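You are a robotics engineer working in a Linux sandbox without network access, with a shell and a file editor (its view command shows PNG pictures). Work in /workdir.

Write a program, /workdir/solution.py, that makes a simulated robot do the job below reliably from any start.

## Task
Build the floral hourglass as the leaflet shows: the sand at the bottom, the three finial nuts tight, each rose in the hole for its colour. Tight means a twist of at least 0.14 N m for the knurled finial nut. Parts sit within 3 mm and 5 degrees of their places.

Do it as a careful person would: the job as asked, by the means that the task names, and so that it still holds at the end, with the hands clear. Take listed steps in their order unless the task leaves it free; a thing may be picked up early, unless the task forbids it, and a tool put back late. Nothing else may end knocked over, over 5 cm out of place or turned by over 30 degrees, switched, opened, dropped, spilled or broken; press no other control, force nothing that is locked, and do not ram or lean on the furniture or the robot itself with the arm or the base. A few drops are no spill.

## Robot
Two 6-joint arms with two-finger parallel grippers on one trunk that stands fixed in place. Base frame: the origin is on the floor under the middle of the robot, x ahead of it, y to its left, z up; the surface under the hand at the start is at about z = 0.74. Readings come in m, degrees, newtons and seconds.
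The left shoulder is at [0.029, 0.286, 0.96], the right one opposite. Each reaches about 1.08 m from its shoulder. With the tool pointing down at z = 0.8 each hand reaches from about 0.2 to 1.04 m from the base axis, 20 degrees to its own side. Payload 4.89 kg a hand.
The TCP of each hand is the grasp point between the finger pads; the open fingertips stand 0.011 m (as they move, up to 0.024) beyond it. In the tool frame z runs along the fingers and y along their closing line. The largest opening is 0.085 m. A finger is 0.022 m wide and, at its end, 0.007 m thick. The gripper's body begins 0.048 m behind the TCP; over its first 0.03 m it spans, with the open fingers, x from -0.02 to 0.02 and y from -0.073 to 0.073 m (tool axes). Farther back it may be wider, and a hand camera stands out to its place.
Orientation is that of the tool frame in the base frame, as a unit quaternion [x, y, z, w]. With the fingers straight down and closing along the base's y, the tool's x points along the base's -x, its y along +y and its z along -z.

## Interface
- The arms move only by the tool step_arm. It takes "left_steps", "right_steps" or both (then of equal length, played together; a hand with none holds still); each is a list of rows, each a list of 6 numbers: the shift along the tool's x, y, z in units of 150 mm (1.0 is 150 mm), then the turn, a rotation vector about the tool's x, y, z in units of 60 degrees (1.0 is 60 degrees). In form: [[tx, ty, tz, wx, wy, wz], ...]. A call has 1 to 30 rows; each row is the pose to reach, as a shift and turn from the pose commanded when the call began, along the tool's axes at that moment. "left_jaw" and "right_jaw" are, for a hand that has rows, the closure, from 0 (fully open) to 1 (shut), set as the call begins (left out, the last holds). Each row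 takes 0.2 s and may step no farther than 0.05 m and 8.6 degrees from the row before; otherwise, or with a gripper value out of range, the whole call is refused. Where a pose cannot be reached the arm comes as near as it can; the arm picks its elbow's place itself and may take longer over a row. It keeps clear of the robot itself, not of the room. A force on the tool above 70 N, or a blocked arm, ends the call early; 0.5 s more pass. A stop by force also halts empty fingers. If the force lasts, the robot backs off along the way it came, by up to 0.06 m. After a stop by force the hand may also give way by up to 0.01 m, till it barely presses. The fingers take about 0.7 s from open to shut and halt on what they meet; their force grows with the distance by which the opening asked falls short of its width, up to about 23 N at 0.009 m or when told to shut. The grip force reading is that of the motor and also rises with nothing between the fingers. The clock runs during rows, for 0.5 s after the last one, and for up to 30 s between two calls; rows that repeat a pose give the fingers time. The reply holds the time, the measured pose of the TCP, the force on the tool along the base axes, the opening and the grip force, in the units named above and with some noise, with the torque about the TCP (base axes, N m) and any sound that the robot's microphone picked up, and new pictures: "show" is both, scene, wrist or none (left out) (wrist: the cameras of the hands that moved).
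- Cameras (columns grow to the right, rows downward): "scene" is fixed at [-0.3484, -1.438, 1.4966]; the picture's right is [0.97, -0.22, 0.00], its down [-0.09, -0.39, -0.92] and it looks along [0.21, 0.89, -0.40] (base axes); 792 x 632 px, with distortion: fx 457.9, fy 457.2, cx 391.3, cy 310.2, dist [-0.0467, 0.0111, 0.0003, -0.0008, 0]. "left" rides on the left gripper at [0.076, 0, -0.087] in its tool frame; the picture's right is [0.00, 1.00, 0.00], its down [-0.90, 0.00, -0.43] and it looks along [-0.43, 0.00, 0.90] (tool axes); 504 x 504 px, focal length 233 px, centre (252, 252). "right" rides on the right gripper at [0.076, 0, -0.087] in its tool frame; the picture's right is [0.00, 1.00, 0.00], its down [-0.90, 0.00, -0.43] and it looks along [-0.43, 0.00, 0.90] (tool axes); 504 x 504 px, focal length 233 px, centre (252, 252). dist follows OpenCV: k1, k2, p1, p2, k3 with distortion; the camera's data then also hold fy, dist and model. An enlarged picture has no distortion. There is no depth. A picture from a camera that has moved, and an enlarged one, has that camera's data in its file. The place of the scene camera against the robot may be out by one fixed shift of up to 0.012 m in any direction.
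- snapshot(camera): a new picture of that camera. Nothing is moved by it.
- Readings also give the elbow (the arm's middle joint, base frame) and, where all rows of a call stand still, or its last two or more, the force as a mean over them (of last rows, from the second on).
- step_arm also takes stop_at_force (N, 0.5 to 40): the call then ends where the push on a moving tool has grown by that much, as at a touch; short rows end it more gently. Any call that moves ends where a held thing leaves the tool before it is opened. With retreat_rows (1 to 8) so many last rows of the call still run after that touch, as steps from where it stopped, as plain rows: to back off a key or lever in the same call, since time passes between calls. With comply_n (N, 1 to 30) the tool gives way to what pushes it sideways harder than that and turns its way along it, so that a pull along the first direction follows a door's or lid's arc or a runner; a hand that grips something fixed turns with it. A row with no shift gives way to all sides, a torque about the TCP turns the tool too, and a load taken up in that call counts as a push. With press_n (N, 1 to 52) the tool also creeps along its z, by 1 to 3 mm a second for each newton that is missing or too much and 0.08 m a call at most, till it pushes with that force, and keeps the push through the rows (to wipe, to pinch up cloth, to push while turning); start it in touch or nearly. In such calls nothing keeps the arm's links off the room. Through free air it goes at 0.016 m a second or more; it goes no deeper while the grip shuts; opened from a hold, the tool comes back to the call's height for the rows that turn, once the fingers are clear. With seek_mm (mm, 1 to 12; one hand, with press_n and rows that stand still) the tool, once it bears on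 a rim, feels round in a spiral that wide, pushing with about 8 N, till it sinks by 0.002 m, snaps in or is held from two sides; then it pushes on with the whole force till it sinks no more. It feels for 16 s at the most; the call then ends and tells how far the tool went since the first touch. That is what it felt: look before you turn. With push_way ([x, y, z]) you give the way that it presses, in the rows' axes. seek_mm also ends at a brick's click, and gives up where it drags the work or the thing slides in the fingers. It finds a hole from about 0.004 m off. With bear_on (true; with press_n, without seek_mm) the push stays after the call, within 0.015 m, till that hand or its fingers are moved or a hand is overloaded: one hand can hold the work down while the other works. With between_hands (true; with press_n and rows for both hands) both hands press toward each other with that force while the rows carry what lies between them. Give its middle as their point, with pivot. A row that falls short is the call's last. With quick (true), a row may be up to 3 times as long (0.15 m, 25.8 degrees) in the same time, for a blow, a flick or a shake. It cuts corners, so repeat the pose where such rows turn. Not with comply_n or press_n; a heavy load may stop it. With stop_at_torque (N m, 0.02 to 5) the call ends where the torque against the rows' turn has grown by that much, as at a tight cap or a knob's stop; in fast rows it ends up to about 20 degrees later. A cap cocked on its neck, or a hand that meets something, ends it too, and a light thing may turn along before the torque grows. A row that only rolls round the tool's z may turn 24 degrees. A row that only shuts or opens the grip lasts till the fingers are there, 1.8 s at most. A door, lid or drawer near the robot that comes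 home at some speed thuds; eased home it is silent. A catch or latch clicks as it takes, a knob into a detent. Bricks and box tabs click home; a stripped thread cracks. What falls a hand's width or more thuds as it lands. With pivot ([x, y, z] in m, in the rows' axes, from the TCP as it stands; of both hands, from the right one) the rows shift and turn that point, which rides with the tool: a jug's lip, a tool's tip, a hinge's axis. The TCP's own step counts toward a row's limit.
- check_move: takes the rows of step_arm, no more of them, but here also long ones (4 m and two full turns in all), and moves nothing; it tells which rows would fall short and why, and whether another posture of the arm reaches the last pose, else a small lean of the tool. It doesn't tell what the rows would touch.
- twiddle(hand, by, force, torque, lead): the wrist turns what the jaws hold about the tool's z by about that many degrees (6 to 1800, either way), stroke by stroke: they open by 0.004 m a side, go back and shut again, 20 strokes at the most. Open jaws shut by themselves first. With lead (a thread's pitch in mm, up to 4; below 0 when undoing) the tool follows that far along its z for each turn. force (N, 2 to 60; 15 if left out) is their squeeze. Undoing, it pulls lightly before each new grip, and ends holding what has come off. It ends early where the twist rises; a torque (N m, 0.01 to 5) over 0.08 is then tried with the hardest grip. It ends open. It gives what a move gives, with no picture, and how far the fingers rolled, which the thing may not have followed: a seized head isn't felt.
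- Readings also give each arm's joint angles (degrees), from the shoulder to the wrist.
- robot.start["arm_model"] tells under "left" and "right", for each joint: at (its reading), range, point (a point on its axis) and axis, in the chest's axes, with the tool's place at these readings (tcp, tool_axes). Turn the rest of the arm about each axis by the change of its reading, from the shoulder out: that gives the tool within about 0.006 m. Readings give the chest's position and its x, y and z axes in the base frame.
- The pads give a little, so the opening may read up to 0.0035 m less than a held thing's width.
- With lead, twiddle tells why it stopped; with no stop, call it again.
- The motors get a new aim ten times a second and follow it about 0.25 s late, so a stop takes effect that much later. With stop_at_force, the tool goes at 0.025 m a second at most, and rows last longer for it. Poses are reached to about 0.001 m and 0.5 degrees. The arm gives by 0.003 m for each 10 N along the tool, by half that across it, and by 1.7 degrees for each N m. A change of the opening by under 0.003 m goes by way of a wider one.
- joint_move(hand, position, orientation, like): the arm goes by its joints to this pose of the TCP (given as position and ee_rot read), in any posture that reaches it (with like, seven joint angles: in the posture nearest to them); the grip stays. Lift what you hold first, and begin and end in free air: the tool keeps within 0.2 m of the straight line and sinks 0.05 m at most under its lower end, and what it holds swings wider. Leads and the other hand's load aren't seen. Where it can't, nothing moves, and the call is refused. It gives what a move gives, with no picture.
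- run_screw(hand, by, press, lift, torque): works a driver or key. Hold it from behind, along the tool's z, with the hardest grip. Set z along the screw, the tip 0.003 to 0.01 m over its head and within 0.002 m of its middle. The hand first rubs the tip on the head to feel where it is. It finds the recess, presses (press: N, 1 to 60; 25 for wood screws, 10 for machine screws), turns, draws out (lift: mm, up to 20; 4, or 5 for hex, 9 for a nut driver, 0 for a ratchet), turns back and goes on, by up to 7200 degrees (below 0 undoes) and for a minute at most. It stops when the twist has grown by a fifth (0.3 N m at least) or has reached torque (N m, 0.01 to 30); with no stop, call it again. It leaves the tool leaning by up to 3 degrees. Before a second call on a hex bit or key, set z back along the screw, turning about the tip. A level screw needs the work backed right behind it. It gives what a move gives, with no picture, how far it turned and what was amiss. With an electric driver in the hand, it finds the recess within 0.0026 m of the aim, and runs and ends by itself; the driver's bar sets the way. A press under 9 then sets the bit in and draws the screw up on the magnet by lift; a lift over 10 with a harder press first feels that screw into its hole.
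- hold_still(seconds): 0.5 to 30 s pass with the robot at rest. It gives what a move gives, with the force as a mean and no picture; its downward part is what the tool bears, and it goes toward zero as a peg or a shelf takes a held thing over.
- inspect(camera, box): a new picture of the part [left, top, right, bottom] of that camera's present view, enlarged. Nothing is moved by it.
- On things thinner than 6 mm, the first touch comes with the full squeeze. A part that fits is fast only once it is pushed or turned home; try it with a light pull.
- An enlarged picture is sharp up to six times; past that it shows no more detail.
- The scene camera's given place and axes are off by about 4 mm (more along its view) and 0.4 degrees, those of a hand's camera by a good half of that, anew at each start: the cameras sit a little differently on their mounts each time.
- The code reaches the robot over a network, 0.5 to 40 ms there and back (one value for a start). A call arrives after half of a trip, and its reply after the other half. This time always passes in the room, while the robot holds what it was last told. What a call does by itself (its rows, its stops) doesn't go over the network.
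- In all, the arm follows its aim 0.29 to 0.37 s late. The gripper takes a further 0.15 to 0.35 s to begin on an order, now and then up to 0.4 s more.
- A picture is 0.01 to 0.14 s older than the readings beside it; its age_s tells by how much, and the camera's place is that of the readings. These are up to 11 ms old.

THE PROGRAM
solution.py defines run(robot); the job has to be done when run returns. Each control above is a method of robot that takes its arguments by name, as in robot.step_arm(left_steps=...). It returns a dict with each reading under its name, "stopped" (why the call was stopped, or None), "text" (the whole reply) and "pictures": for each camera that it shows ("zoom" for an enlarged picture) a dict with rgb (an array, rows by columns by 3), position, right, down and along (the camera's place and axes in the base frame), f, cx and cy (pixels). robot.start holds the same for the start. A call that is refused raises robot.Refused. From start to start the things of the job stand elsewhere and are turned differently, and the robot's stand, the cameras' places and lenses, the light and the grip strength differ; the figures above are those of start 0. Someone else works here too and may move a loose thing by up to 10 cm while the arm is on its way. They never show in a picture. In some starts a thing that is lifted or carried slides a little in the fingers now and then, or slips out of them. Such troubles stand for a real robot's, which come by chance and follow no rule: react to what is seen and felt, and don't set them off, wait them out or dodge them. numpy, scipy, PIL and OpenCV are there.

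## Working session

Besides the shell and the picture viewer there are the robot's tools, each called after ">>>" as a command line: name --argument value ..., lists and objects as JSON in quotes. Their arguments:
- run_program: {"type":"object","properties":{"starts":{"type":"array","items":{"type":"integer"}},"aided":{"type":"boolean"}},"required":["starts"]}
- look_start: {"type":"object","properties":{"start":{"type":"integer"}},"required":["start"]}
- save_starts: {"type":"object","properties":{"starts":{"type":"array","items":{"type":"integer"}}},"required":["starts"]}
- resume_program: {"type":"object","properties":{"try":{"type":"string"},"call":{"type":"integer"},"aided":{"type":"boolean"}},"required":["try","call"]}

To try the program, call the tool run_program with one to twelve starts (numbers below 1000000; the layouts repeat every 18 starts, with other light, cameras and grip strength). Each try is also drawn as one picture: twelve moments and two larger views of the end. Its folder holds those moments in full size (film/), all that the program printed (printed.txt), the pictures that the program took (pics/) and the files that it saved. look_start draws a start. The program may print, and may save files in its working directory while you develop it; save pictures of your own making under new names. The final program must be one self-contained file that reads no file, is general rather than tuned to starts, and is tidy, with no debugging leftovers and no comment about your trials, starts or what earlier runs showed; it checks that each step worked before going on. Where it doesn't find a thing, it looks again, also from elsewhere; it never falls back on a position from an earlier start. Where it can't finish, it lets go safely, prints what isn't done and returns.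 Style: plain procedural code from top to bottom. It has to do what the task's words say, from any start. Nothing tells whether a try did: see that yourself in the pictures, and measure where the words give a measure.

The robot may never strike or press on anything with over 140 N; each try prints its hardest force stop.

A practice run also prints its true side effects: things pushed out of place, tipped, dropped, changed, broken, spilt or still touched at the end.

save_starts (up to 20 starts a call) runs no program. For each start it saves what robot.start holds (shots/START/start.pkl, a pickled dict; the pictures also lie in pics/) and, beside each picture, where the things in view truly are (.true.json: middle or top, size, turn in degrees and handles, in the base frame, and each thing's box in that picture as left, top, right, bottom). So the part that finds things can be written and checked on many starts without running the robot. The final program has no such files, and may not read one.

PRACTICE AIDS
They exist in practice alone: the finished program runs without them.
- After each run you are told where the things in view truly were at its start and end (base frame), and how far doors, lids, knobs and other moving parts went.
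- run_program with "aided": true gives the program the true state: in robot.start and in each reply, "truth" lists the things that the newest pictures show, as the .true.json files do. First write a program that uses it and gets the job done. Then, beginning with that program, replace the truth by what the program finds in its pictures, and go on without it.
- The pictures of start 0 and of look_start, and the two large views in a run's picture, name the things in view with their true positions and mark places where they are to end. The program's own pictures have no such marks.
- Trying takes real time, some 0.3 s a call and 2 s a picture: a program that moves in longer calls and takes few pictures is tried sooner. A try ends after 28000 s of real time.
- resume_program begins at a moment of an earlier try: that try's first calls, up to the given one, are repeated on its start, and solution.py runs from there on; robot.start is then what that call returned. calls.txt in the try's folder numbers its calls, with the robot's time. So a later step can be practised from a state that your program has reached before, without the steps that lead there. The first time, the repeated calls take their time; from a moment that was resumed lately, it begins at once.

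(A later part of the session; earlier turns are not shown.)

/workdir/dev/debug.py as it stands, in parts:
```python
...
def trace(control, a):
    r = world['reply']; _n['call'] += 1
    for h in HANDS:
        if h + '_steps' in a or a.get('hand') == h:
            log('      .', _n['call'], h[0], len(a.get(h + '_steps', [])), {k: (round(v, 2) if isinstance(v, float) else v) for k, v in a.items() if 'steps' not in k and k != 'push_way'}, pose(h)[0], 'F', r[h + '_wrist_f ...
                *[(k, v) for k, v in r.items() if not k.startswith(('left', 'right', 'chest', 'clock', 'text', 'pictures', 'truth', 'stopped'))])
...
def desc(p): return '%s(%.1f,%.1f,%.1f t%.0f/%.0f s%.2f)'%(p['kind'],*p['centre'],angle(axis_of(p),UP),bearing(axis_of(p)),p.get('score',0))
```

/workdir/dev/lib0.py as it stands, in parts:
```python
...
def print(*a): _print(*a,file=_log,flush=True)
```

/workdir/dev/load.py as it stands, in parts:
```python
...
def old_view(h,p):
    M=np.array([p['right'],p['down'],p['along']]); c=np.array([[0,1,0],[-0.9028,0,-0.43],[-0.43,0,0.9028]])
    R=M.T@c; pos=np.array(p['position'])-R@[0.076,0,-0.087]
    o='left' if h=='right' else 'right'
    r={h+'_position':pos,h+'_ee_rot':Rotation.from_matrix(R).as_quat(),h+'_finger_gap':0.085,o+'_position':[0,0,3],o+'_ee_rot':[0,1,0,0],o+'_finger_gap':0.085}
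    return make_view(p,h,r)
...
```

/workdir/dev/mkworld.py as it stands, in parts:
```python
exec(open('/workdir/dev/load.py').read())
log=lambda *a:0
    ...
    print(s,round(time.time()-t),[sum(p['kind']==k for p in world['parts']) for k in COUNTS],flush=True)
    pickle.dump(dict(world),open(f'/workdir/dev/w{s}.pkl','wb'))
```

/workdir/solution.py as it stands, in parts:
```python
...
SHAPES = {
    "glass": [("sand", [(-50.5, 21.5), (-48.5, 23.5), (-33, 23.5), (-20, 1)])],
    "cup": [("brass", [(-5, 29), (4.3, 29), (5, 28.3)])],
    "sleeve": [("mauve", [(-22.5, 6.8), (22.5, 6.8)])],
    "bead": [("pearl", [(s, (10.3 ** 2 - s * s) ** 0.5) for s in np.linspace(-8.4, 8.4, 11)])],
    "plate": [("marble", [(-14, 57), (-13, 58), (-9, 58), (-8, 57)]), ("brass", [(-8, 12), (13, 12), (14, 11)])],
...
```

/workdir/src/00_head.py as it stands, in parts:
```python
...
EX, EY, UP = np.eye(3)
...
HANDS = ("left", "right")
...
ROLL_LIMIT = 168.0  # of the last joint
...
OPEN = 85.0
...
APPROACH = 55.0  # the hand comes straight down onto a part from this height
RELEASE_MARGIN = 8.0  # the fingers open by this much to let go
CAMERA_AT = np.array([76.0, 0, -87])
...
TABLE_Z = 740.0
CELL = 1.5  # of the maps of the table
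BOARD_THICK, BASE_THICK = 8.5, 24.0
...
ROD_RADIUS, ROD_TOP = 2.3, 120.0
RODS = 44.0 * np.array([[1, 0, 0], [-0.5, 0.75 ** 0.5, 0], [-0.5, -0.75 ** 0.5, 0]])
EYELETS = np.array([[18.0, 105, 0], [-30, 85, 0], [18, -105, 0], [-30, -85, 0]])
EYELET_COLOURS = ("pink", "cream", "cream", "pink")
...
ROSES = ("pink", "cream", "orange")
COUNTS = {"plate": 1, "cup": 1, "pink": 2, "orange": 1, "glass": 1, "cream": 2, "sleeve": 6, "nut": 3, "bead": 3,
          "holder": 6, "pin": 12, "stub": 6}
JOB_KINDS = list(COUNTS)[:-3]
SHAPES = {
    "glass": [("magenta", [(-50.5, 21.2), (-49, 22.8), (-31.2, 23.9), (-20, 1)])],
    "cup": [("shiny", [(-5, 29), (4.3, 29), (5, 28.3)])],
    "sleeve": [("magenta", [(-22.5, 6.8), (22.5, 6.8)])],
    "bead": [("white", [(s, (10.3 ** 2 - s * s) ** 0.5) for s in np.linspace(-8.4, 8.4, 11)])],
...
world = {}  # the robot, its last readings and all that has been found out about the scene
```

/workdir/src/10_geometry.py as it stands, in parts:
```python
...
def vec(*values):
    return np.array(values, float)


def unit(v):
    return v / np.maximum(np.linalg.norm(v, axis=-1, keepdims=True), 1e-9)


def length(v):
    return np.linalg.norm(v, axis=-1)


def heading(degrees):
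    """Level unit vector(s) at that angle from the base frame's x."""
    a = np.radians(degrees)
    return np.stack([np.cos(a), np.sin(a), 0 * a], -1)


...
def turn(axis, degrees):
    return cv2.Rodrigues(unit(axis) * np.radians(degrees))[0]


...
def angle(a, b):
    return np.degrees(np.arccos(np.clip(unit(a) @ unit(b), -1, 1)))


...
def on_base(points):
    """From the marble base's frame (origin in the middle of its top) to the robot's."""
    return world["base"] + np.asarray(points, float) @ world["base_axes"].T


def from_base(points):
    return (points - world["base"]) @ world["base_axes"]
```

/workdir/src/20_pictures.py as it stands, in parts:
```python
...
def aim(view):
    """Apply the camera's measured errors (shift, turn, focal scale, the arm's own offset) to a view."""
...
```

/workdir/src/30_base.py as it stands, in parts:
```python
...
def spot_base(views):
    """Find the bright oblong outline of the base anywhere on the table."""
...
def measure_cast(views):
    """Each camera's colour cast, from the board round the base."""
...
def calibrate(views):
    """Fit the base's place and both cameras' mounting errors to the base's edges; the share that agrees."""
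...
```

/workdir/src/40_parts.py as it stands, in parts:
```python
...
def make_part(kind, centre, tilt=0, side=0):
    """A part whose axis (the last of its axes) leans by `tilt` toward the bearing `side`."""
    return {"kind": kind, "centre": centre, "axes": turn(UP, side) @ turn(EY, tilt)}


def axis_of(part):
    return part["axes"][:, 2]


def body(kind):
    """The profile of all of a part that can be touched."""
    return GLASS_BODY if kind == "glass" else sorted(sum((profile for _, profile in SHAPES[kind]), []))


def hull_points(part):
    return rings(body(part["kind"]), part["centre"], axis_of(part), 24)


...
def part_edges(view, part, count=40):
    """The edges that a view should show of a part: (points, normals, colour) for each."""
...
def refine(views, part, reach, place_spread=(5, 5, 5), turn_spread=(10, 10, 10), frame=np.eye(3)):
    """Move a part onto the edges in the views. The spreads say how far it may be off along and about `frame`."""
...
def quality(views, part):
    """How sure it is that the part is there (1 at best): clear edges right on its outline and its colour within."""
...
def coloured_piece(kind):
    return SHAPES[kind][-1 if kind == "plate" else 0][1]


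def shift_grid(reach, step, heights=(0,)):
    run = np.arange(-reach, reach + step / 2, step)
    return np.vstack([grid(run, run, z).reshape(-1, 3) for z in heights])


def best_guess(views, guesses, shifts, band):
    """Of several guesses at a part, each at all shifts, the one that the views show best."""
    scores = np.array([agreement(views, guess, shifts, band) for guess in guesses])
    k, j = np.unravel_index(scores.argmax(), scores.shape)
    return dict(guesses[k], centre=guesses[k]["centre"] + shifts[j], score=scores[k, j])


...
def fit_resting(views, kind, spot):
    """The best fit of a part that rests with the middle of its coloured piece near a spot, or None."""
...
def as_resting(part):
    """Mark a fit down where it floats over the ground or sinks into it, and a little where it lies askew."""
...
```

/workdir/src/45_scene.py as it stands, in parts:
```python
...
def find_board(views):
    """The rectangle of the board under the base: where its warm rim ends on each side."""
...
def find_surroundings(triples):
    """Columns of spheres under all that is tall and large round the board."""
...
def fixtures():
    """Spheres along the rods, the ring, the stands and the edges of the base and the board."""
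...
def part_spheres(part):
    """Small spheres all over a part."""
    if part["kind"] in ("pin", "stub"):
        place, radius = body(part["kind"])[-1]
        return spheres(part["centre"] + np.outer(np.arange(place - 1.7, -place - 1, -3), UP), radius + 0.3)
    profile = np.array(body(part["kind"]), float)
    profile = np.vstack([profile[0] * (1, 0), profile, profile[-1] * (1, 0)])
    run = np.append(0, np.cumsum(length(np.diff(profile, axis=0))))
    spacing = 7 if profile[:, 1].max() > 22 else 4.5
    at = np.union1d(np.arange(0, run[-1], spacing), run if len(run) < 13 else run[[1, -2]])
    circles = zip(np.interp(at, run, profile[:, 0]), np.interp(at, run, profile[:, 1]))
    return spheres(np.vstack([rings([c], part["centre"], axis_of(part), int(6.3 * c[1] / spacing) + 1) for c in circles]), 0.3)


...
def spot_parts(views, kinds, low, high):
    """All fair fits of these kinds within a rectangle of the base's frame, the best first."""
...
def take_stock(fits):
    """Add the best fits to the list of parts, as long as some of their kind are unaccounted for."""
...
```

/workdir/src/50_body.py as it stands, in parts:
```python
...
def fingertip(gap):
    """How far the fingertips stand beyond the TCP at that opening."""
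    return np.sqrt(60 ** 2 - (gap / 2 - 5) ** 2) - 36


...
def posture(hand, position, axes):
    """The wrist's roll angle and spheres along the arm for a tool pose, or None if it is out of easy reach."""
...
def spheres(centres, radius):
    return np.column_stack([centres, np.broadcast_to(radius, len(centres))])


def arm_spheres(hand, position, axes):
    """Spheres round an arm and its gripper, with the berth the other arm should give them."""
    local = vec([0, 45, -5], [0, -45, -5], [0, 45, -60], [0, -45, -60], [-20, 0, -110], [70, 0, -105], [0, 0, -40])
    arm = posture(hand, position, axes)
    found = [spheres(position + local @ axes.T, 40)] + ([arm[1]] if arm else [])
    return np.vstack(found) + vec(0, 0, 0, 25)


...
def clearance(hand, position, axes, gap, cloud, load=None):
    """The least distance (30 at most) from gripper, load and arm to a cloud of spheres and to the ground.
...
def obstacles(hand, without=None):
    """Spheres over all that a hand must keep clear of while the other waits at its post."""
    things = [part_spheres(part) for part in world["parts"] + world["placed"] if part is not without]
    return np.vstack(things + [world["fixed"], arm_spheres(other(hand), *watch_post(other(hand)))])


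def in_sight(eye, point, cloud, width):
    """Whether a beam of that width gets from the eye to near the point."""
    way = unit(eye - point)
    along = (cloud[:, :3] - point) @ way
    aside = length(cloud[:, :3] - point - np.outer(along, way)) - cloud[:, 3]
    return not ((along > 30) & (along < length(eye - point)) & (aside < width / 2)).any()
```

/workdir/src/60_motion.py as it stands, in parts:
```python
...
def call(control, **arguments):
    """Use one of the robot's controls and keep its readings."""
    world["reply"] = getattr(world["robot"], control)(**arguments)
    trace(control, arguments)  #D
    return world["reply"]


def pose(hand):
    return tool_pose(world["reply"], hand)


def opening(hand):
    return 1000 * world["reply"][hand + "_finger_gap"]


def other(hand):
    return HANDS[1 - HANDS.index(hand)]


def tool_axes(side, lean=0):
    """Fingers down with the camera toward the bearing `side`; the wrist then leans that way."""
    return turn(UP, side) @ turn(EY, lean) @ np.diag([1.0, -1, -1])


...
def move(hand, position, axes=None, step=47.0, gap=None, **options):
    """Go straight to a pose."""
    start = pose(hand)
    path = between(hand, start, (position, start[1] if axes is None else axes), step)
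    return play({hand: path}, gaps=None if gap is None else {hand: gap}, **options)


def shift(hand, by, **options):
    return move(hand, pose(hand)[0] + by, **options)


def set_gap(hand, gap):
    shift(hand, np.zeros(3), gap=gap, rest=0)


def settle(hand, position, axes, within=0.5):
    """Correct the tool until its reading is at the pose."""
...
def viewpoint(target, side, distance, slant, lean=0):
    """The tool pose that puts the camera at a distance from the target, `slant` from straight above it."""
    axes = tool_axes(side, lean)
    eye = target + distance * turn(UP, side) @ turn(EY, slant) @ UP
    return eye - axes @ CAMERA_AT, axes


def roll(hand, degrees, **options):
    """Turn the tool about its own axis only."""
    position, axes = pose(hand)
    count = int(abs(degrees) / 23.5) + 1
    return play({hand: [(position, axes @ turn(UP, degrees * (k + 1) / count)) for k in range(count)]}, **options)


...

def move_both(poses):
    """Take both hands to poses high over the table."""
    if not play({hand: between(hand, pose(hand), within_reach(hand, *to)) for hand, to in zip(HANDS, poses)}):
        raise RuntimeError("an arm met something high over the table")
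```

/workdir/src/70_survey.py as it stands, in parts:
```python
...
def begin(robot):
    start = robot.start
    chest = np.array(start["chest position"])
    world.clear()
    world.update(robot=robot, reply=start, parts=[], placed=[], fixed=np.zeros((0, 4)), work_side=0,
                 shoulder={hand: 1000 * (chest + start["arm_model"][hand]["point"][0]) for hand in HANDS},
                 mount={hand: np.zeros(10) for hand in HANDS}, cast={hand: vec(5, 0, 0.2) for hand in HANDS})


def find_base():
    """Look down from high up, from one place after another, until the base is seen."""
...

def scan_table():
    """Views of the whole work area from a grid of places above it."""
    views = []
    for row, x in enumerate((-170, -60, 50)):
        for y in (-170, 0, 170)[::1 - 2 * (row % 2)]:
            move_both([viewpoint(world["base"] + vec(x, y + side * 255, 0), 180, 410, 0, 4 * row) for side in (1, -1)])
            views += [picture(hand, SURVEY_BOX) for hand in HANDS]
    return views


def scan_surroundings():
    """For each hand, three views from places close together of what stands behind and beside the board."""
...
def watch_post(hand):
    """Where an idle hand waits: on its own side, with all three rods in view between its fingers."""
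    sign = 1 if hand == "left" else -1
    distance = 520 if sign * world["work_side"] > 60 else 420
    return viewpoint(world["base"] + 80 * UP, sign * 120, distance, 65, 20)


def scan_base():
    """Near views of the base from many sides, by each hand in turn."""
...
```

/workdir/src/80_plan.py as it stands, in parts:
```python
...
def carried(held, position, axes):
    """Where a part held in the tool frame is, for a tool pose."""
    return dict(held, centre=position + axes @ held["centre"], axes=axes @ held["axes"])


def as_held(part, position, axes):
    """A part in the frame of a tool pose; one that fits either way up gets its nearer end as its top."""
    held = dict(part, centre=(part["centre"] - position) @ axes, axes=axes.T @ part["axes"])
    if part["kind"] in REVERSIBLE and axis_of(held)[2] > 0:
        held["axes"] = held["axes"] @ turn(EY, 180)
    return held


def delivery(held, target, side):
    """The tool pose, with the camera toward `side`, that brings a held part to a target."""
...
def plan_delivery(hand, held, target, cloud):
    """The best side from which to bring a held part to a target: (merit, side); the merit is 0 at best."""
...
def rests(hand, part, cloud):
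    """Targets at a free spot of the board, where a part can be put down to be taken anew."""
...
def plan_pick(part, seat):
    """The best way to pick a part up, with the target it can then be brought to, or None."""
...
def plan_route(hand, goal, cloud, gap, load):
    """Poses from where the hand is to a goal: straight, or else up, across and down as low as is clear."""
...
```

```bash
cd /workdir; python3 - <<'E'
def sub(f,a,b,n=1):
    t=open(f).read(); assert t.count(a)>=1,(f,a); open(f,'w').write(t.replace(a,b) if n==0 else t.replace(a,b,n))
sub('src/45_scene.py','''        place, radius = body(part["kind"])[-1]
        return spheres(part["centre"] + np.outer(np.arange(place - 1.7, -place - 1, -3), UP), radius + 0.3)
''','''        foot = vec(*part["centre"][:2], world["base"][2] - BASE_THICK)
        return spheres(foot + np.outer([2, 5, 8, 11], UP), 2.5)
''')
sub('src/60_motion.py','''def move_both(poses):''','''def travel(hand, position, axes, held=None, gap=None):
    """Take a hand, with what it holds, round all obstacles to a pose."""
    load = hull_points(held) if held else None
    path = plan_route(hand, (position, axes), obstacles(hand), max(opening(hand), gap or 0), load)
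    if not play({hand: path}, gaps=None if gap is None else {hand: gap}):
        raise RuntimeError("the %s arm was stopped on its way: %s" % (hand, world["reply"]["stopped"]))


def make_way(hand):
    """Send the other hand to its post."""
    idle = other(hand)
    post = watch_post(idle)
    if length(pose(idle)[0] - post[0]) > 8:
        cloud = np.vstack([obstacles(idle), arm_spheres(hand, *pose(hand))])
        play({idle: plan_route(idle, post, cloud, OPEN, None)}, gaps={idle: OPEN})


def lower(hand, position, axes, touch_heights, force):
    """Feel straight down to a pose, slowly where a touch is likely; True if nothing was met."""
    path, height = [], pose(hand)[0][2] - position[2]
    while height > 0 or not path:
        height = max(height - (1.5 if min(abs(height - 2 - h) for h in touch_heights) < 5.5 else 5), 0)
        path.append((position + height * UP, axes))
    return play({hand: path}, stop_at_force=force)


def push_felt(hand):
    """The mean force on a tool at rest."""
    return np.array(call("hold_still", seconds=0.5)[hand + "_mean force"])


def move_both(poses):''')
sub('src/70_survey.py','''def scan_table():
    """Views of the whole work area from a grid of places above it."""
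    views = []
    for row, x in enumerate((-170, -60, 50)):
        for y in (-170, 0, 170)[::1 - 2 * (row % 2)]:
            move_both([viewpoint(world["base"] + vec(x, y + side * 255, 0), 180, 410, 0, 4 * row) for side in (1, -1)])
''','''def scan_table(offset=np.zeros(3)):
    """Views of the whole work area from a grid of places above it."""
    views = []
    for row, x in enumerate((-170, -60, 50)):
        for y in (-170, 0, 170)[::1 - 2 * (row % 2)]:
            move_both([viewpoint(world["base"] + offset + vec(x, y + side * 255, 0), 180, 410, 0, 4 * row)
                       for side in (1, -1)])
''')
t=open('src/70_survey.py').read()
t+='''

def survey():
    """Find the base, the cameras' errors, the parts and what stands round them."""
    find_base()
    views, triples = scan_table(), scan_surroundings()
    spot_base(views)
    measure_cast(views)
    near = scan_base()
    if calibrate(near) < 0.6 and calibrate(scan_base()) < 0.6:
        raise RuntimeError("the base's rods and holes are not to be made out")
    for view in views + sum(triples, []):
        aim(view)
    find_board(views)
    take_stock(spot_parts(views, COUNTS, *WORK_AREA))
    world["fixed"] = np.vstack([find_surroundings(triples), fixtures()])
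    dump("survey")  #D


def search():
    """Look over the whole table again, from other places, for all the parts that are still loose."""
    log("SEARCH")  #D
    world["searches"] += 1
    for hand in HANDS:
        make_way(hand)
    views = scan_table(40 * heading(137.5 * world["searches"]) - vec(0, 30, 0))
    world["parts"] = [part for part in world["parts"] if part["kind"] not in JOB_KINDS]
    kinds = [kind for kind in JOB_KINDS if sum(part["kind"] == kind for part in world["placed"]) < COUNTS[kind]]
    take_stock(spot_parts(views, kinds, *WORK_AREA))


def near_views(hand, point, size, without=None):
    """Two near views of a point, from places well apart."""
    cloud = obstacles(hand, without)
    best = (-np.inf, None)
    for lean, distance, side in itertools.product((0, 18, 36), (190, 235, 290, 360), (180, 120, 240)):
        cost = distance / 8 + lean / 4 + abs(side - 180) / 8
        if 40 - cost <= best[0]:
            continue
        axes, posts = tool_axes(side, lean), []
        for way in unit(vec([-0.15, 0.4, 1], [-0.15, -0.4, 1], [-0.4, 0, 1], [0.12, 0, 1])):
            position = point - axes @ (CAMERA_AT + distance * way)
            if clearance(hand, position, axes, OPEN, cloud) >= 20:
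                posts.append((position, way, in_sight(position + axes @ CAMERA_AT, point, cloud, size / 3)))
        for a, b in itertools.combinations(posts, 2):
            merit = min(angle(a[1], b[1]), 40) - cost - 25 * (2 - a[2] - b[2])
            if merit > best[0]:
                best = merit, [a[0], b[0]], axes
    if best[1] is None:
        raise RuntimeError("there is no place to look from")
    views = []
    for position in sorted(best[1], key=lambda position: length(position - pose(hand)[0])):
        travel(hand, position, best[2], gap=OPEN)
        views.append(close_up(hand, point, size))
    return views
'''
open('src/70_survey.py','w').write(t)
sub('src/70_survey.py',"work_side=0,","work_side=0, searches=0,")
sub('src/00_head.py',"CELL = 1.5","WORK_AREA = ((-260, -560), (280, 600))\nCELL = 1.5")
E
cat > src/85_handle.py <<'E'
# ---------------------------------------------------------------- picking up

def forget(part):
    world["parts"] = [each for each in world["parts"] if each is not part]


def extent(kind):
    return 2 * length(np.array(body(kind))).max()


def nearer_hand(point):
    return "left" if from_base(point)[1] > 0 else "right"


def next_part(kind):
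    """The loose part of that kind which looks easiest to take."""
    for _ in range(3):
        loose = [part for part in world["parts"] if part["kind"] == kind]
        if loose:
            return min(loose, key=awkwardness)
        search()
    raise LookupError("no loose %s is to be found" % NAMES[kind])


def awkwardness(part):
    others = np.vstack([part_spheres(each) for each in world["parts"] if each is not part] + [world["fixed"]])
    room = cKDTree(others[:, :3]).query(hull_points(part))[0].min()
    return 30 * len(part.get("failed", ())) + angle(axis_of(part), UP) / 6 - min(room, 25) - 20 * part["score"]


def look_closely(part):
    """A part fitted anew to two near views, and those views."""
    kind, hand = part["kind"], nearer_hand(part["centre"])
    make_way(hand)
    views = near_views(hand, part["centre"], extent(kind) + 50, part)
    forget(part)
    spot = part["centre"] + np.mean(coloured_piece(kind), 0)[0] * axis_of(part)
    upright = abs(axis_of(part)[2]) > 0.99
    again = as_resting(refine(views, part, 3, turn_spread=(0.3, 0.3, 5) if upright else (10, 10, 10)))
    fit = max(again, fit_resting(views, kind, spot) or again, key=lambda each: each["score"])
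    log("  look", desc(part), "->", desc(fit), [v["id"] for v in views])  #D
    if fit["score"] < 0.4:
        search()
        raise RuntimeError("the %s is not where it was" % NAMES[kind])
    fit["failed"] = part.get("failed", [])
    world["parts"].append(fit)
    return fit, views


def pick(part, views, plan):
    """Take a part as planned and lift it."""
    hand, axes, name = plan["hand"], plan["axes"], NAMES[part["kind"]]
    make_way(hand)
    part["failed"].append(axes)
    travel(hand, plan["position"] + APPROACH * UP, axes, gap=plan["gap"])
    view = close_up(hand, part["centre"], extent(part["kind"]) + 30)
    fit = refine(views + [view] * 3, part, 2, (2, 2, 0.3), (0.3, 0.3, 2))
    log("  last look", desc(fit), quality([view], fit), view["id"])  #D
    if sum(len(edge[0]) for edge in part_edges(view, fit)) > 20 and quality([view], fit) < 0.25:
        raise RuntimeError("the %s has moved" % name)
    position = plan["position"] + fit["centre"] - part["centre"]
    settle(hand, position + APPROACH * UP, axes, 1.0)
    if not lower(hand, position, axes, [0], 5):
        if pose(hand)[0][2] > position[2] + 3:
            raise RuntimeError("the fingers met something above the %s" % name)
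        shift(hand, 1.5 * UP)
    set_gap(hand, 0)
    log("  gripped", opening(hand), plan["width"], pose(hand)[0] - position)  #D
    if not -2.5 - 0.2 * plan["width"] < opening(hand) - plan["width"] < 5:
        set_gap(hand, plan["gap"])
        raise RuntimeError("the fingers missed the %s" % name)
    forget(part)
    world["held"] = dict(as_held(fit, *pose(hand)), hand=hand, width=opening(hand), failed=part["failed"])
    if not shift(hand, 12 * UP, step=4, stop_at_force=12, rest=0) or not shift(hand, (APPROACH - 12) * UP, step=15, rest=0):
        raise RuntimeError("the %s did not come up" % name)
    check_hold()


def check_hold():
    held = world["held"]
    if opening(held["hand"]) < min(1.5, held["width"] / 2):
        raise RuntimeError("the %s slipped out" % NAMES[held["kind"]])


# ---------------------------------------------------------------- the part in the hand

def held_view(camera):
    """A view of the held part, in the frame of the tool that holds it."""
    held = world["held"]
    position, axes = pose(held["hand"])
    view = close_up(camera, position + axes @ held["centre"], extent(held["kind"]) + 40)
    return dict(view, eye=(view["eye"] - position) @ axes, axes=view["axes"] @ axes,
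                grippers=[((p - position) @ axes, axes.T @ r, gap) for p, r, gap in view["grippers"]])


def measure_held(views):
    """Find how the part sits in the fingers; it may have slid or turned between them."""
    held = world["held"]
    kind = held["kind"]
    grip = vec(0, 0, fingertip(held["width"]) - 7)
    loose = kind in ROSES or kind == "bead"
    spreads = (5, 3 if kind in ROSES else 1, 5), (10, 10, 10) if loose else (0.3, 5, 3)
    fit = refine(views, held, 4 if kind in ROSES else 2.5, *spreads)
    guesses = [dict(held, centre=grip + turn(EY, a) @ (held["centre"] - grip), axes=turn(EY, a) @ held["axes"])
               for a in range(-48, 49, 6)]
    slid = refine(views, best_guess(views, guesses, shift_grid(12, 1.5)[:, [0, 2, 1]], 1.5), 2.5, *spreads)
    log("  held", [(f["centre"] - held["centre"], round(angle(axis_of(f), axis_of(held)), 1), [round(quality([v], f), 2) for v in views]) for f in (fit, slid)], [v["id"] for v in views])  #D
    if slid["score"] > fit["score"] + 0.05:
        fit = slid
    if fit["score"] > 0.25:
        world["held"] = fit
    dump("held")  #D


def hover(target, height, turn_by_degrees=0):
    """Bring the held part to a height over a target; the side from which it goes there."""
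    held = world["held"]
    hand = held["hand"]
    merit, side = plan_delivery(hand, held, target, obstacles(hand))
    if side is None:
        raise RuntimeError("there is no room to put the %s as it is held" % NAMES[held["kind"]])
    log("  deliver", merit, side)  #D
    position, axes = delivery(held, target, side + turn_by_degrees)
    travel(hand, position + height * UP, axes, held)
    check_hold()
    return side


def show_rose(seat):
    """Measure the held rose high over its seat, where the other hand sees its stem from two sides."""
    held = world["held"]
    hand, views = held["hand"], []
    cloud, load = obstacles(hand), hull_points(held)
    high = dict(seat, centre=vec(*seat["centre"][:2], world["base"][2] + 190))
    side = plan_delivery(hand, held, seat, cloud)[1] or 0
    sides = [s for s in side + np.arange(-180, 180, 15)
             if clearance(hand, *delivery(held, high, s), held["width"], cloud, load) > 15]
    last = min(sides, key=lambda s: abs(s - side), default=side)
    rolls = {s: posture(hand, *delivery(held, high, s))[0] for s in sides}
    now = world["reply"][hand + "_joint angles"][-1]
    first = min((s for s in sides if 55 < abs(s - last) < 125), default=last,
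                key=lambda s: abs(rolls[s] - now) + abs(rolls[s] - rolls[last]))
    for each in (first, last):
        travel(hand, *delivery(held, high, each), held)
        views.append(held_view(other(hand)))
    measure_held(views + [held_view(hand)])


def let_go():
    """Open the fingers a little and draw the hand straight up."""
    held = world.pop("held")
    set_gap(held["hand"], max(held["width"], opening(held["hand"])) + RELEASE_MARGIN)
    rise(held["hand"])


def rise(hand, by=APPROACH):
    shift(hand, by * UP, step=14, rest=0)


def set_down(target):
    """Put the held part on the board, to be taken anew."""
    hand = world["held"]["hand"]
    side = hover(target, 35)
    position, axes = delivery(world["held"], target, side)
    settle(hand, position + 35 * UP, axes, 1.0)
    lower(hand, position - 10 * UP, axes, [10, 4], 3.5)
    part = carried(world["held"], *pose(hand))
    let_go()
    world["parts"].append(dict(part, failed=[]))


# ---------------------------------------------------------------- fitting

def height_over(seat):
    held = world["held"]
    return carried(held, *pose(held["hand"]))["centre"][2] - seat["centre"][2]


def slide_in(seat, position, axes):
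    """Feel the held part down into its seat, giving way to what guides it; True once it is in."""
    hand = world["held"]["hand"]
    settle(hand, position + (seat["entry"] + 6) * UP, axes, 0.3)
    free = push_felt(hand)
    depth = seat["release"] or -5
    for force in (4, 5, 6, 8):
        before = height_over(seat)
        through = lower(hand, position + depth * UP, axes, [seat["entry"] - depth, -depth], force)
        check_hold()
        push = (push_felt(hand) - free) * vec(1, 1, 0)
        log("  slide", through, height_over(seat), "entry", seat["entry"], push)  #D
        if through or height_over(seat) < seat.get("lands", 2.5):
            return True
        if before - height_over(seat) < 1 and length(push) < 1.5 and height_over(seat) > seat["entry"] - 3:
            break
        position = vec(*pose(hand)[0][:2], position[2]) + unit(push) * min(0.3 * length(push), 1)
        move(hand, vec(*position[:2], pose(hand)[0][2] + 2), axes)
    return False


def insert(seat):
    """Bring the held part into its seat: measure, aim and feel, and try round about where it will not go."""
    hand, kind = world["held"]["hand"], seat["kind"]
    offsets = [np.zeros(3)] * 2 + list(1.4 * heading(np.arange(5) * 144.0)) + list(2.8 * heading(np.arange(9) * 160.0))
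    for attempt, offset in enumerate(offsets):
        if attempt in (0, 1, 7):
            if kind in ROSES:
                show_rose(seat)
            side = hover(seat, seat["entry"] + 22)
            if kind not in ROSES:
                measure_held([held_view(camera) for camera in HANDS])
        position, axes = delivery(world["held"], seat, side)
        if slide_in(seat, position + offset, axes):
            return
        rise(hand, seat["entry"] + 6 - height_over(seat))
    raise RuntimeError("the %s does not go in" % NAMES[kind])


def screw_on(hand):
    """Run the nut down its thread in long strokes with a light grip, then tighten it."""
    width = world["held"]["width"]
    for stroke in range(6):
        sink = THREAD_LEAD * (ROLL_LIMIT - world["reply"][hand + "_joint angles"][-1]) / 360
        if not roll(hand, sink * 360 / THREAD_LEAD, stop_at_torque=0.1, rest=0) or stroke == 5:
            break
        set_gap(hand, width + 5)
        roll(hand, -2 * ROLL_LIMIT, rest=0)
        shift(hand, -sink * UP, gap=width - 4, rest=5)
    for _ in range(4):
        why = call("twiddle", hand=hand, by=900, torque=TIGHT, lead=THREAD_LEAD)["stopped"]
        if why:
            break
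    world.pop("held")
    rise(hand)
    return "torque asked" in (why or "")


def is_seated(hand, seat):
    """Whether the pictures show the part in its seat."""
    part = make_part(seat["kind"], seat["centre"])
    views = [close_up(camera, seat["centre"], extent(seat["kind"]) + 40) for camera in (hand, other(hand))]
    fits = [refine([view], part, 2.5, (1, 1, 1), (2, 2, 2)) for view in views]
    log("  seated", [(fit["centre"] - part["centre"], round(fit["score"], 2)) for fit in fits], [v["id"] for v in views])  #D
    return True
E
cat > src/90_job.py <<'E'
# ---------------------------------------------------------------- the job

def seats():
    """The leaflet's steps in order. Heights over the seat: where a part enters, and where it is let go."""
    def seat(kind, place, height, entry, release=0, **more):
        return dict(more, kind=kind, centre=on_base(place + height * UP), tilt=0, entry=entry, release=release)

    middle = np.zeros(3)
    steps = [seat("glass", middle, 52.3, 9), seat("cup", middle, 102.3, 7)]
    for kind, height in (("sleeve", 22.5), ("bead", 53.4), ("sleeve", 84.4)):
        half = body(kind)[-1][0]
        steps += [seat(kind, rod, height, ROD_TOP + half - height, max(ROD_TOP - 30 - half - height, 0), on_rod=True)
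                  for rod in RODS]
    steps += [seat("plate", middle, 121.3, 12.7)]
    steps += [seat("nut", rod, 124.3, 6.7, on_rod=True, lands=10) for rod in RODS]
    steps += [seat(colour, eyelet, 4.3, 20) for colour, eyelet in zip(EYELET_COLOURS, EYELETS)]
    return steps + [seat("orange", middle, 139.8, 20)]


def recover():
    """After a setback: get both hands up, and put down what is still held."""
    held = world.get("held")
    if held and opening(held["hand"]) < min(1.5, held["width"] / 2):
        del world["held"]
        rise(held["hand"])
        search()
    elif held:
        hand = held["hand"]
        cloud = obstacles(hand)
        set_down(max(rests(hand, held, cloud), key=lambda rest: plan_delivery(hand, held, rest, cloud)[0] - rest["cost"]))


def fit_part(seat):
    """Get a part of the right kind into a seat, by way of the board if it has to be taken anew."""
    kind = seat["kind"]
    world["work_side"] = from_base(seat["centre"])[1]
    for _ in range(12):
        try:
            recover()
            part, views = look_closely(next_part(kind))
            plan = plan_pick(part, seat)
            if plan is None:
                part["failed"].append(np.eye(3))
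                raise RuntimeError("there is no way to take the %s" % NAMES[kind])
            log("  plan", plan["hand"], plan["merit"], plan["why"], "lean", angle(plan["axes"][:, 2], -UP), "direct" if plan["target"] is seat else plan["target"])  #D
            pick(part, views, plan)
            if plan["target"] is not seat:
                set_down(plan["target"])
                continue
            insert(seat)
            if kind == "nut":
                screw_on(plan["hand"])
            else:
                if kind in ROSES:
                    shift(plan["hand"], -4 * UP, step=1, stop_at_force=7)
                let_go()
            if is_seated(plan["hand"], seat):
                world["placed"].append(make_part(kind, seat["centre"]))
                return
        except RuntimeError as setback:
            print("Trying again:", setback)
            log("SETBACK", setback)  #D
    raise LookupError("the %s could not be fitted" % NAMES[kind])


def run(robot):
    begin(robot)
    survey()
    for seat in choose(seats()):
        log("STEP", seat["kind"], seat["centre"])  #D
        dump("step")  #D
        fit_part(seat)
    for hand in HANDS:
        make_way(hand)
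E
python3 - <<'E'
f='/workdir/src/00_head.py'; t=open(f).read()
t=t.replace("JOB_KINDS = list(COUNTS)[:-3]\n",'''JOB_KINDS = list(COUNTS)[:-3]
NAMES = {kind: kind + " rose" * (kind in ROSES) for kind in JOB_KINDS}
THREAD_LEAD = 0.8
TIGHT = 0.2  # N m, with a margin over what the job asks for
'''); open(f,'w').write(t)
E
echo "
def choose(s): return s" >> dev/debug.py
cat > dev/dry.py <<'E'
"""kinematic dry run of the planner"""
exec(open('/workdir/dev/load.py').read())
import os
VERB=os.environ.get('V')
def log(*a):
    if VERB: print(*a)
def dump(*a): pass
ROWS=[0]
def setpose(h,p,R,gap=None):
    r=world['reply']; r[h+'_position']=(p-world['mount'][h][7:])/1000; r[h+'_ee_rot']=Rotation.from_matrix(R).as_quat()
    a=posture(h,p,R); r[h+'_joint angles']=[a[0] if a else 0]
    if gap is not None: r[h+'_finger_gap']=gap/1000
def play(paths,rest=2,gaps=None,**o):
    for h,p in paths.items(): setpose(h,*p[-1],(gaps or {}).get(h)); ROWS[0]+=len(p)+rest+2.5
    return True
def close_up(*a): return {}
for s in map(int,sys.argv[1:]):
    world.clear(); world.update(pickle.load(open(f'/workdir/dev/w{s}.pkl','rb'))); world['reply']={}; ROWS[0]=0
    for h in HANDS: setpose(h,*watch_post(h),85)
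    t0=time.time(); out=[]
    for seat in seats():
        kind=seat['kind']; world['work_side']=from_base(seat['centre'])[1]
        for k in range(3):
          try:
            part=next_part(kind); h=nearer_hand(part['centre']); make_way(h); near_views(h,part['centre'],extent(kind)+50,part)
            t=time.time(); plan=plan_pick(part,seat); t=time.time()-t
            if not plan: out.append('NOPLAN '+desc(part)); forget(part); break
            h=plan['hand']; make_way(h); travel(h,plan['position']+APPROACH*UP,plan['axes'],gap=plan['gap'])
            forget(part); held=world['held']=dict(as_held(part,plan['position'],plan['axes']),hand=h,width=plan['width']); setpose(h,*pose(h),plan['width'])
            direct=plan['target'] is seat
            if direct and kind in ROSES:
                held_view=lambda c:0; measure_held=lambda v:0; show_rose(seat)
            side=hover(plan['target'],plan['target']['entry']+22)
            if plan['merit']<-3.5 or t>3: out.append('%s t%.0f %s m%.1f %s lean%.0f %s side%.0f %.0fs'%(kind,angle(axis_of(part),UP),h[0],plan['merit'],str(plan['why']).replace('np.float64','').replace(' ',''),angle(plan['axes'][:,2],-UP),'D' if direct else 'S%d'%plan['target']['tilt'],side,t))
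            p,R=delivery(held,plan['target'],side); setpose(h,p+(plan['target']['release']+APPROACH)*UP,R,plan['width']+8)
            if direct: break
            world['parts'].append(carried(held,p,R))
            if plan['target']['tilt']<20: world['parts'][-1]['axes']=np.eye(3)
          except RuntimeError as e: out.append('ERR %s %s'%(kind,e)); break
        world['placed'].append(make_part(kind,seat['centre']))
    print('==',s,'cpu %.0f travel %.0f'%(time.time()-t0,ROWS[0]*.2)); print('\n'.join('   '+o for o in out),flush=True)
E
export OMP_NUM_THREADS=1 OPENBLAS_NUM_THREADS=1; (python3 dev/dry.py 0 >/tmp/o1 2>&1 & python3 dev/dry.py 9 > /tmp/o2 2>&1; wait); cat /tmp/o1 /tmp/o2
```

```text
== 0 cpu 287 travel 287
   glass t59 l m-9.9 ((64,0,0),(7.1),(0.0),(-9.2)) lean5 S14 side180 25s
   bead t0 l m-2.7 ((16,1,0),(4.4),(1.1),(-0.7)) lean16 D side240 4s
   NOPLAN plate(718.1,264.6,774.3 t0/158 s0.80)
   nut t0 r m-7.1 ((0,0,0),(6.9),(0.0),(-6.4)) lean0 S0 side105 18s
   nut t0 r m-7.1 ((0,0,0),(6.3),(0.0),(-6.4)) lean0 S0 side180 15s
   nut t0 r m-7.1 ((0,0,0),(6.3),(0.0),(-6.4)) lean0 S0 side180 14s
   nut t0 r m-7.1 ((0,0,0),(6.3),(0.0),(-6.4)) lean0 S0 side180 15s
   nut t0 r m-7.1 ((0,0,0),(6.3),(0.0),(-6.4)) lean0 S0 side180 14s
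   nut t0 r m-7.1 ((0,0,0),(6.3),(0.0),(-6.4)) lean0 S0 side180 14s
   nut t0 r m-7.1 ((0,0,0),(6.3),(0.0),(-6.4)) lean0 S0 side180 14s
   nut t0 r m-7.1 ((0,0,0),(6.3),(0.0),(-6.4)) lean0 S0 side180 15s
   nut t0 r m-7.1 ((0,0,0),(6.3),(0.0),(-6.4)) lean0 S0 side180 16s
   pink t64 r m-2.7 ((40,0,0),(6.4),(0.5),(-1.5)) lean24 D side150 8s
   cream t66 r m-17.1 ((64,2,-3.5),(0.8),(2.8),(-6.8)) lean2 S80 side45 12s
   ERR cream no clear way for the right arm
   cream t68 r m-16.0 ((64,2,-3.5),(1.2),(2.5),(-6.8)) lean4 S80 side210 8s
   cream t80 r m-3.8 ((48,1,0),(6.7),(1.6),(-1.5)) lean32 D side210 17s
   ERR pink no clear way for the right arm
   orange t180 r m-11.8 ((128,2,0),12,(3.6),(-8.2)) lean52 S80 side195 18s
   orange t80 r m-2.8 ((48,0,0),(7.4),(0.8),(-1.4)) lean32 D side210 6s
== 9 cpu 236 travel 284
   glass t59 l m-13.6 ((-72,1,-7),12,(3.1),(-10.5)) lean13 S14 side285 12s
   ERR glass no clear way for the left arm
   sleeve t0 l m-2.6 ((16,0,7),12,(1.9),(-0.7)) lean16 D side180 11s
   sleeve t0 l m-1.9 ((-16,0,3.5),12,(1.1),(-0.8)) lean16 D side45 4s
   bead t0 l m-2.0 ((8,0,0),(4.5),(0.3),(-0.7)) lean8 D side180 3s
   NOPLAN plate(818.4,265.4,774.3 t0/-130 s0.77)
   nut t0 r m-7.5 ((8,0,0),(5.5),(0.1),(-6.5)) lean8 S0 side195 28s
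   nut t0 r m-7.1 ((0,0,0),(6.3),(0.0),(-6.4)) lean0 S0 side180 13s
   nut t0 r m-7.1 ((0,0,0),(6.3),(0.0),(-6.4)) lean0 S0 side180 13s
   nut t0 r m-7.1 ((0,0,0),(6.3),(0.0),(-6.4)) lean0 S0 side180 13s
   nut t0 r m-7.1 ((0,0,0),(6.3),(0.0),(-6.4)) lean0 S0 side180 12s
   nut t0 r m-7.1 ((0,0,0),(6.3),(0.0),(-6.4)) lean0 S0 side180 12s
   nut t0 r m-7.1 ((0,0,0),(6.3),(0.0),(-6.4)) lean0 S0 side180 12s
   nut t0 r m-7.1 ((0,0,0),(6.3),(0.0),(-6.4)) lean0 S0 side180 14s
   nut t0 r m-7.1 ((0,0,0),(6.3),(0.0),(-6.4)) lean0 S0 side180 14s
   pink t61 r m-10.3 ((80,1,7),(4.0),(3.0),(-6.3)) lean19 S66 side105 8s
   pink t66 r m-3.0 ((40,0,0),(4.8),(0.6),(-1.4)) lean26 D side150 7s
   ERR cream no clear way for the right arm
   cream t63 r m-3.1 ((48,0,0),(8.5),(0.9),(-1.8)) lean15 D side255 11s
   pink t56 r m-3.4 ((40,0,0),(4.8),(0.6),(-1.9)) lean16 D side300 6s
   orange t63 r m-3.7 ((-40,0,0),(6.6),(1.9),(-1.2)) lean23 D side120 6s
```

```bash
cd /workdir; cat > dev/ed.py <<'E'
def sub(f,a,b,n=1):
    f='/workdir/src/'+[x for x in __import__('os').listdir('/workdir/src') if x.startswith(f)][0] if len(f)==2 else f
    t=open(f).read(); assert t.count(a)>=1,(f,a); open(f,'w').write(t.replace(a,b) if n==0 else t.replace(a,b,n))
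def put(f,name,text):
    """replace a whole function"""
    import re,os
    f='/workdir/src/'+[x for x in os.listdir('/workdir/src') if x.startswith(f)][0]
    t=open(f).read(); i=t.index('def %s('%name); m=re.search(r'\n\n\n(?=def |# -)',t[i:]); j=i+m.end() if m else len(t)
    text=text.strip('\n')
    t=t[:i]+(text+('\n\n\n' if m else '\n') if text else '')+t[j:]
    open(f,'w').write(t.rstrip('\n')+'\n')
E
python3 - <<'E'
exec(open('/workdir/dev/ed.py').read())
sub('40','''sorted(sum((profile for _, profile in SHAPES[kind]), []))''','''sum(sorted(profile for _, profile in SHAPES[kind]), [])''')
E
export OMP_NUM_THREADS=1 OPENBLAS_NUM_THREADS=1; python3 -m cProfile -o /tmp/prof dev/dry.py 0 | tail -12;  python3 -c "
import pstats; pstats.Stats('/tmp/prof').sort_stats('cumtime').print_stats(28)" | cut -c1-130 | tail -30
```

```text
== 0 cpu 195 travel 266
   glass t59 l m-9.9 ((64,0,0),(7.1),(0.0),(-9.2)) lean5 S14 side180 25s
   bead t0 l m-2.7 ((16,1,0),(4.4),(1.1),(-0.7)) lean16 D side240 4s
   pink t64 r m-2.7 ((40,0,0),(6.4),(0.5),(-1.5)) lean24 D side150 10s
   cream t66 r m-17.1 ((64,2,-3.5),(0.8),(2.8),(-6.8)) lean2 S80 side30 14s
   ERR cream no clear way for the right arm
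   cream t68 r m-16.0 ((64,2,-3.5),(1.2),(2.5),(-6.8)) lean4 S80 side210 8s
   cream t80 r m-3.1 ((56,0,0),(8.1),(0.5),(-2.1)) lean24 D side225 15s
   ERR pink no clear way for the right arm
   orange t180 r m-11.8 ((128,2,0),12,(3.6),(-8.2)) lean52 S80 side195 26s
   orange t80 r m-2.5 ((56,0,0),(8.1),(0.5),(-1.6)) lean24 D side225 14s
    453/1    0.005    0.000  195.076  195.076 {built-in method builtins.exec}
        1    0.008    0.008  195.076  195.076 dev/dry.py:1(<module>)
       24    0.261    0.011  177.801    7.408 /workdir/src/80_plan.py:116(plan_pick)
   121360   21.520    0.000  160.336    0.001 /workdir/src/50_body.py:70(clearance)
     1214    0.026    0.000  135.392    0.112 /workdir/src/80_plan.py:98(plan_hold)
     1439    0.593    0.000  134.748    0.094 /workdir/src/80_plan.py:27(plan_delivery)
   119886   29.734    0.000   97.359    0.001 /workdir/src/50_body.py:62(distance_to_boxes)
  4378823   70.344    0.000   70.344    0.000 {method 'reduce' of 'numpy.ufunc' objects}
   665603    0.295    0.000   58.360    0.000 {method 'max' of 'numpy.ndarray' objects}
   181650    6.241    0.000   37.102    0.000 /workdir/src/50_body.py:21(posture)
   895472    0.687    0.000   11.789    0.000 /workdir/src/10_geometry.py:11(length)
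      106    0.010    0.000   10.838    0.102 /workdir/src/60_motion.py:129(travel)
    10250    0.311    0.000    9.580    0.001 /workdir/src/45_scene.py:96(part_spheres)
   135528    1.549    0.000    8.447    0.000 /workdir/src/10_geometry.py:54(rings)
   118672    8.410    0.000    8.410    0.000 {built-in method scipy.spatial._distance_pybind.cdist_euclidean}
       24    0.002    0.000    8.142    0.339 /workdir/src/85_handle.py:115(hover)
      111    0.025    0.000    7.684    0.069 /workdir/src/80_plan.py:143(plan_route)
  1034975    2.319    0.000    6.628    0.000 /workdir/src/10_geometry.py:7(unit)
      212    0.009    0.000    6.392    0.030 /workdir/src/50_body.py:90(obstacles)
    34790    0.296    0.000    6.226    0.000 /workdir/src/80_plan.py:16(delivery)
   136495    0.445    0.000    5.986    0.000 /workdir/src/10_geometry.py:43(across)
       48    0.548    0.011    5.736    0.120 /workdir/src/80_plan.py:72(holds)
```

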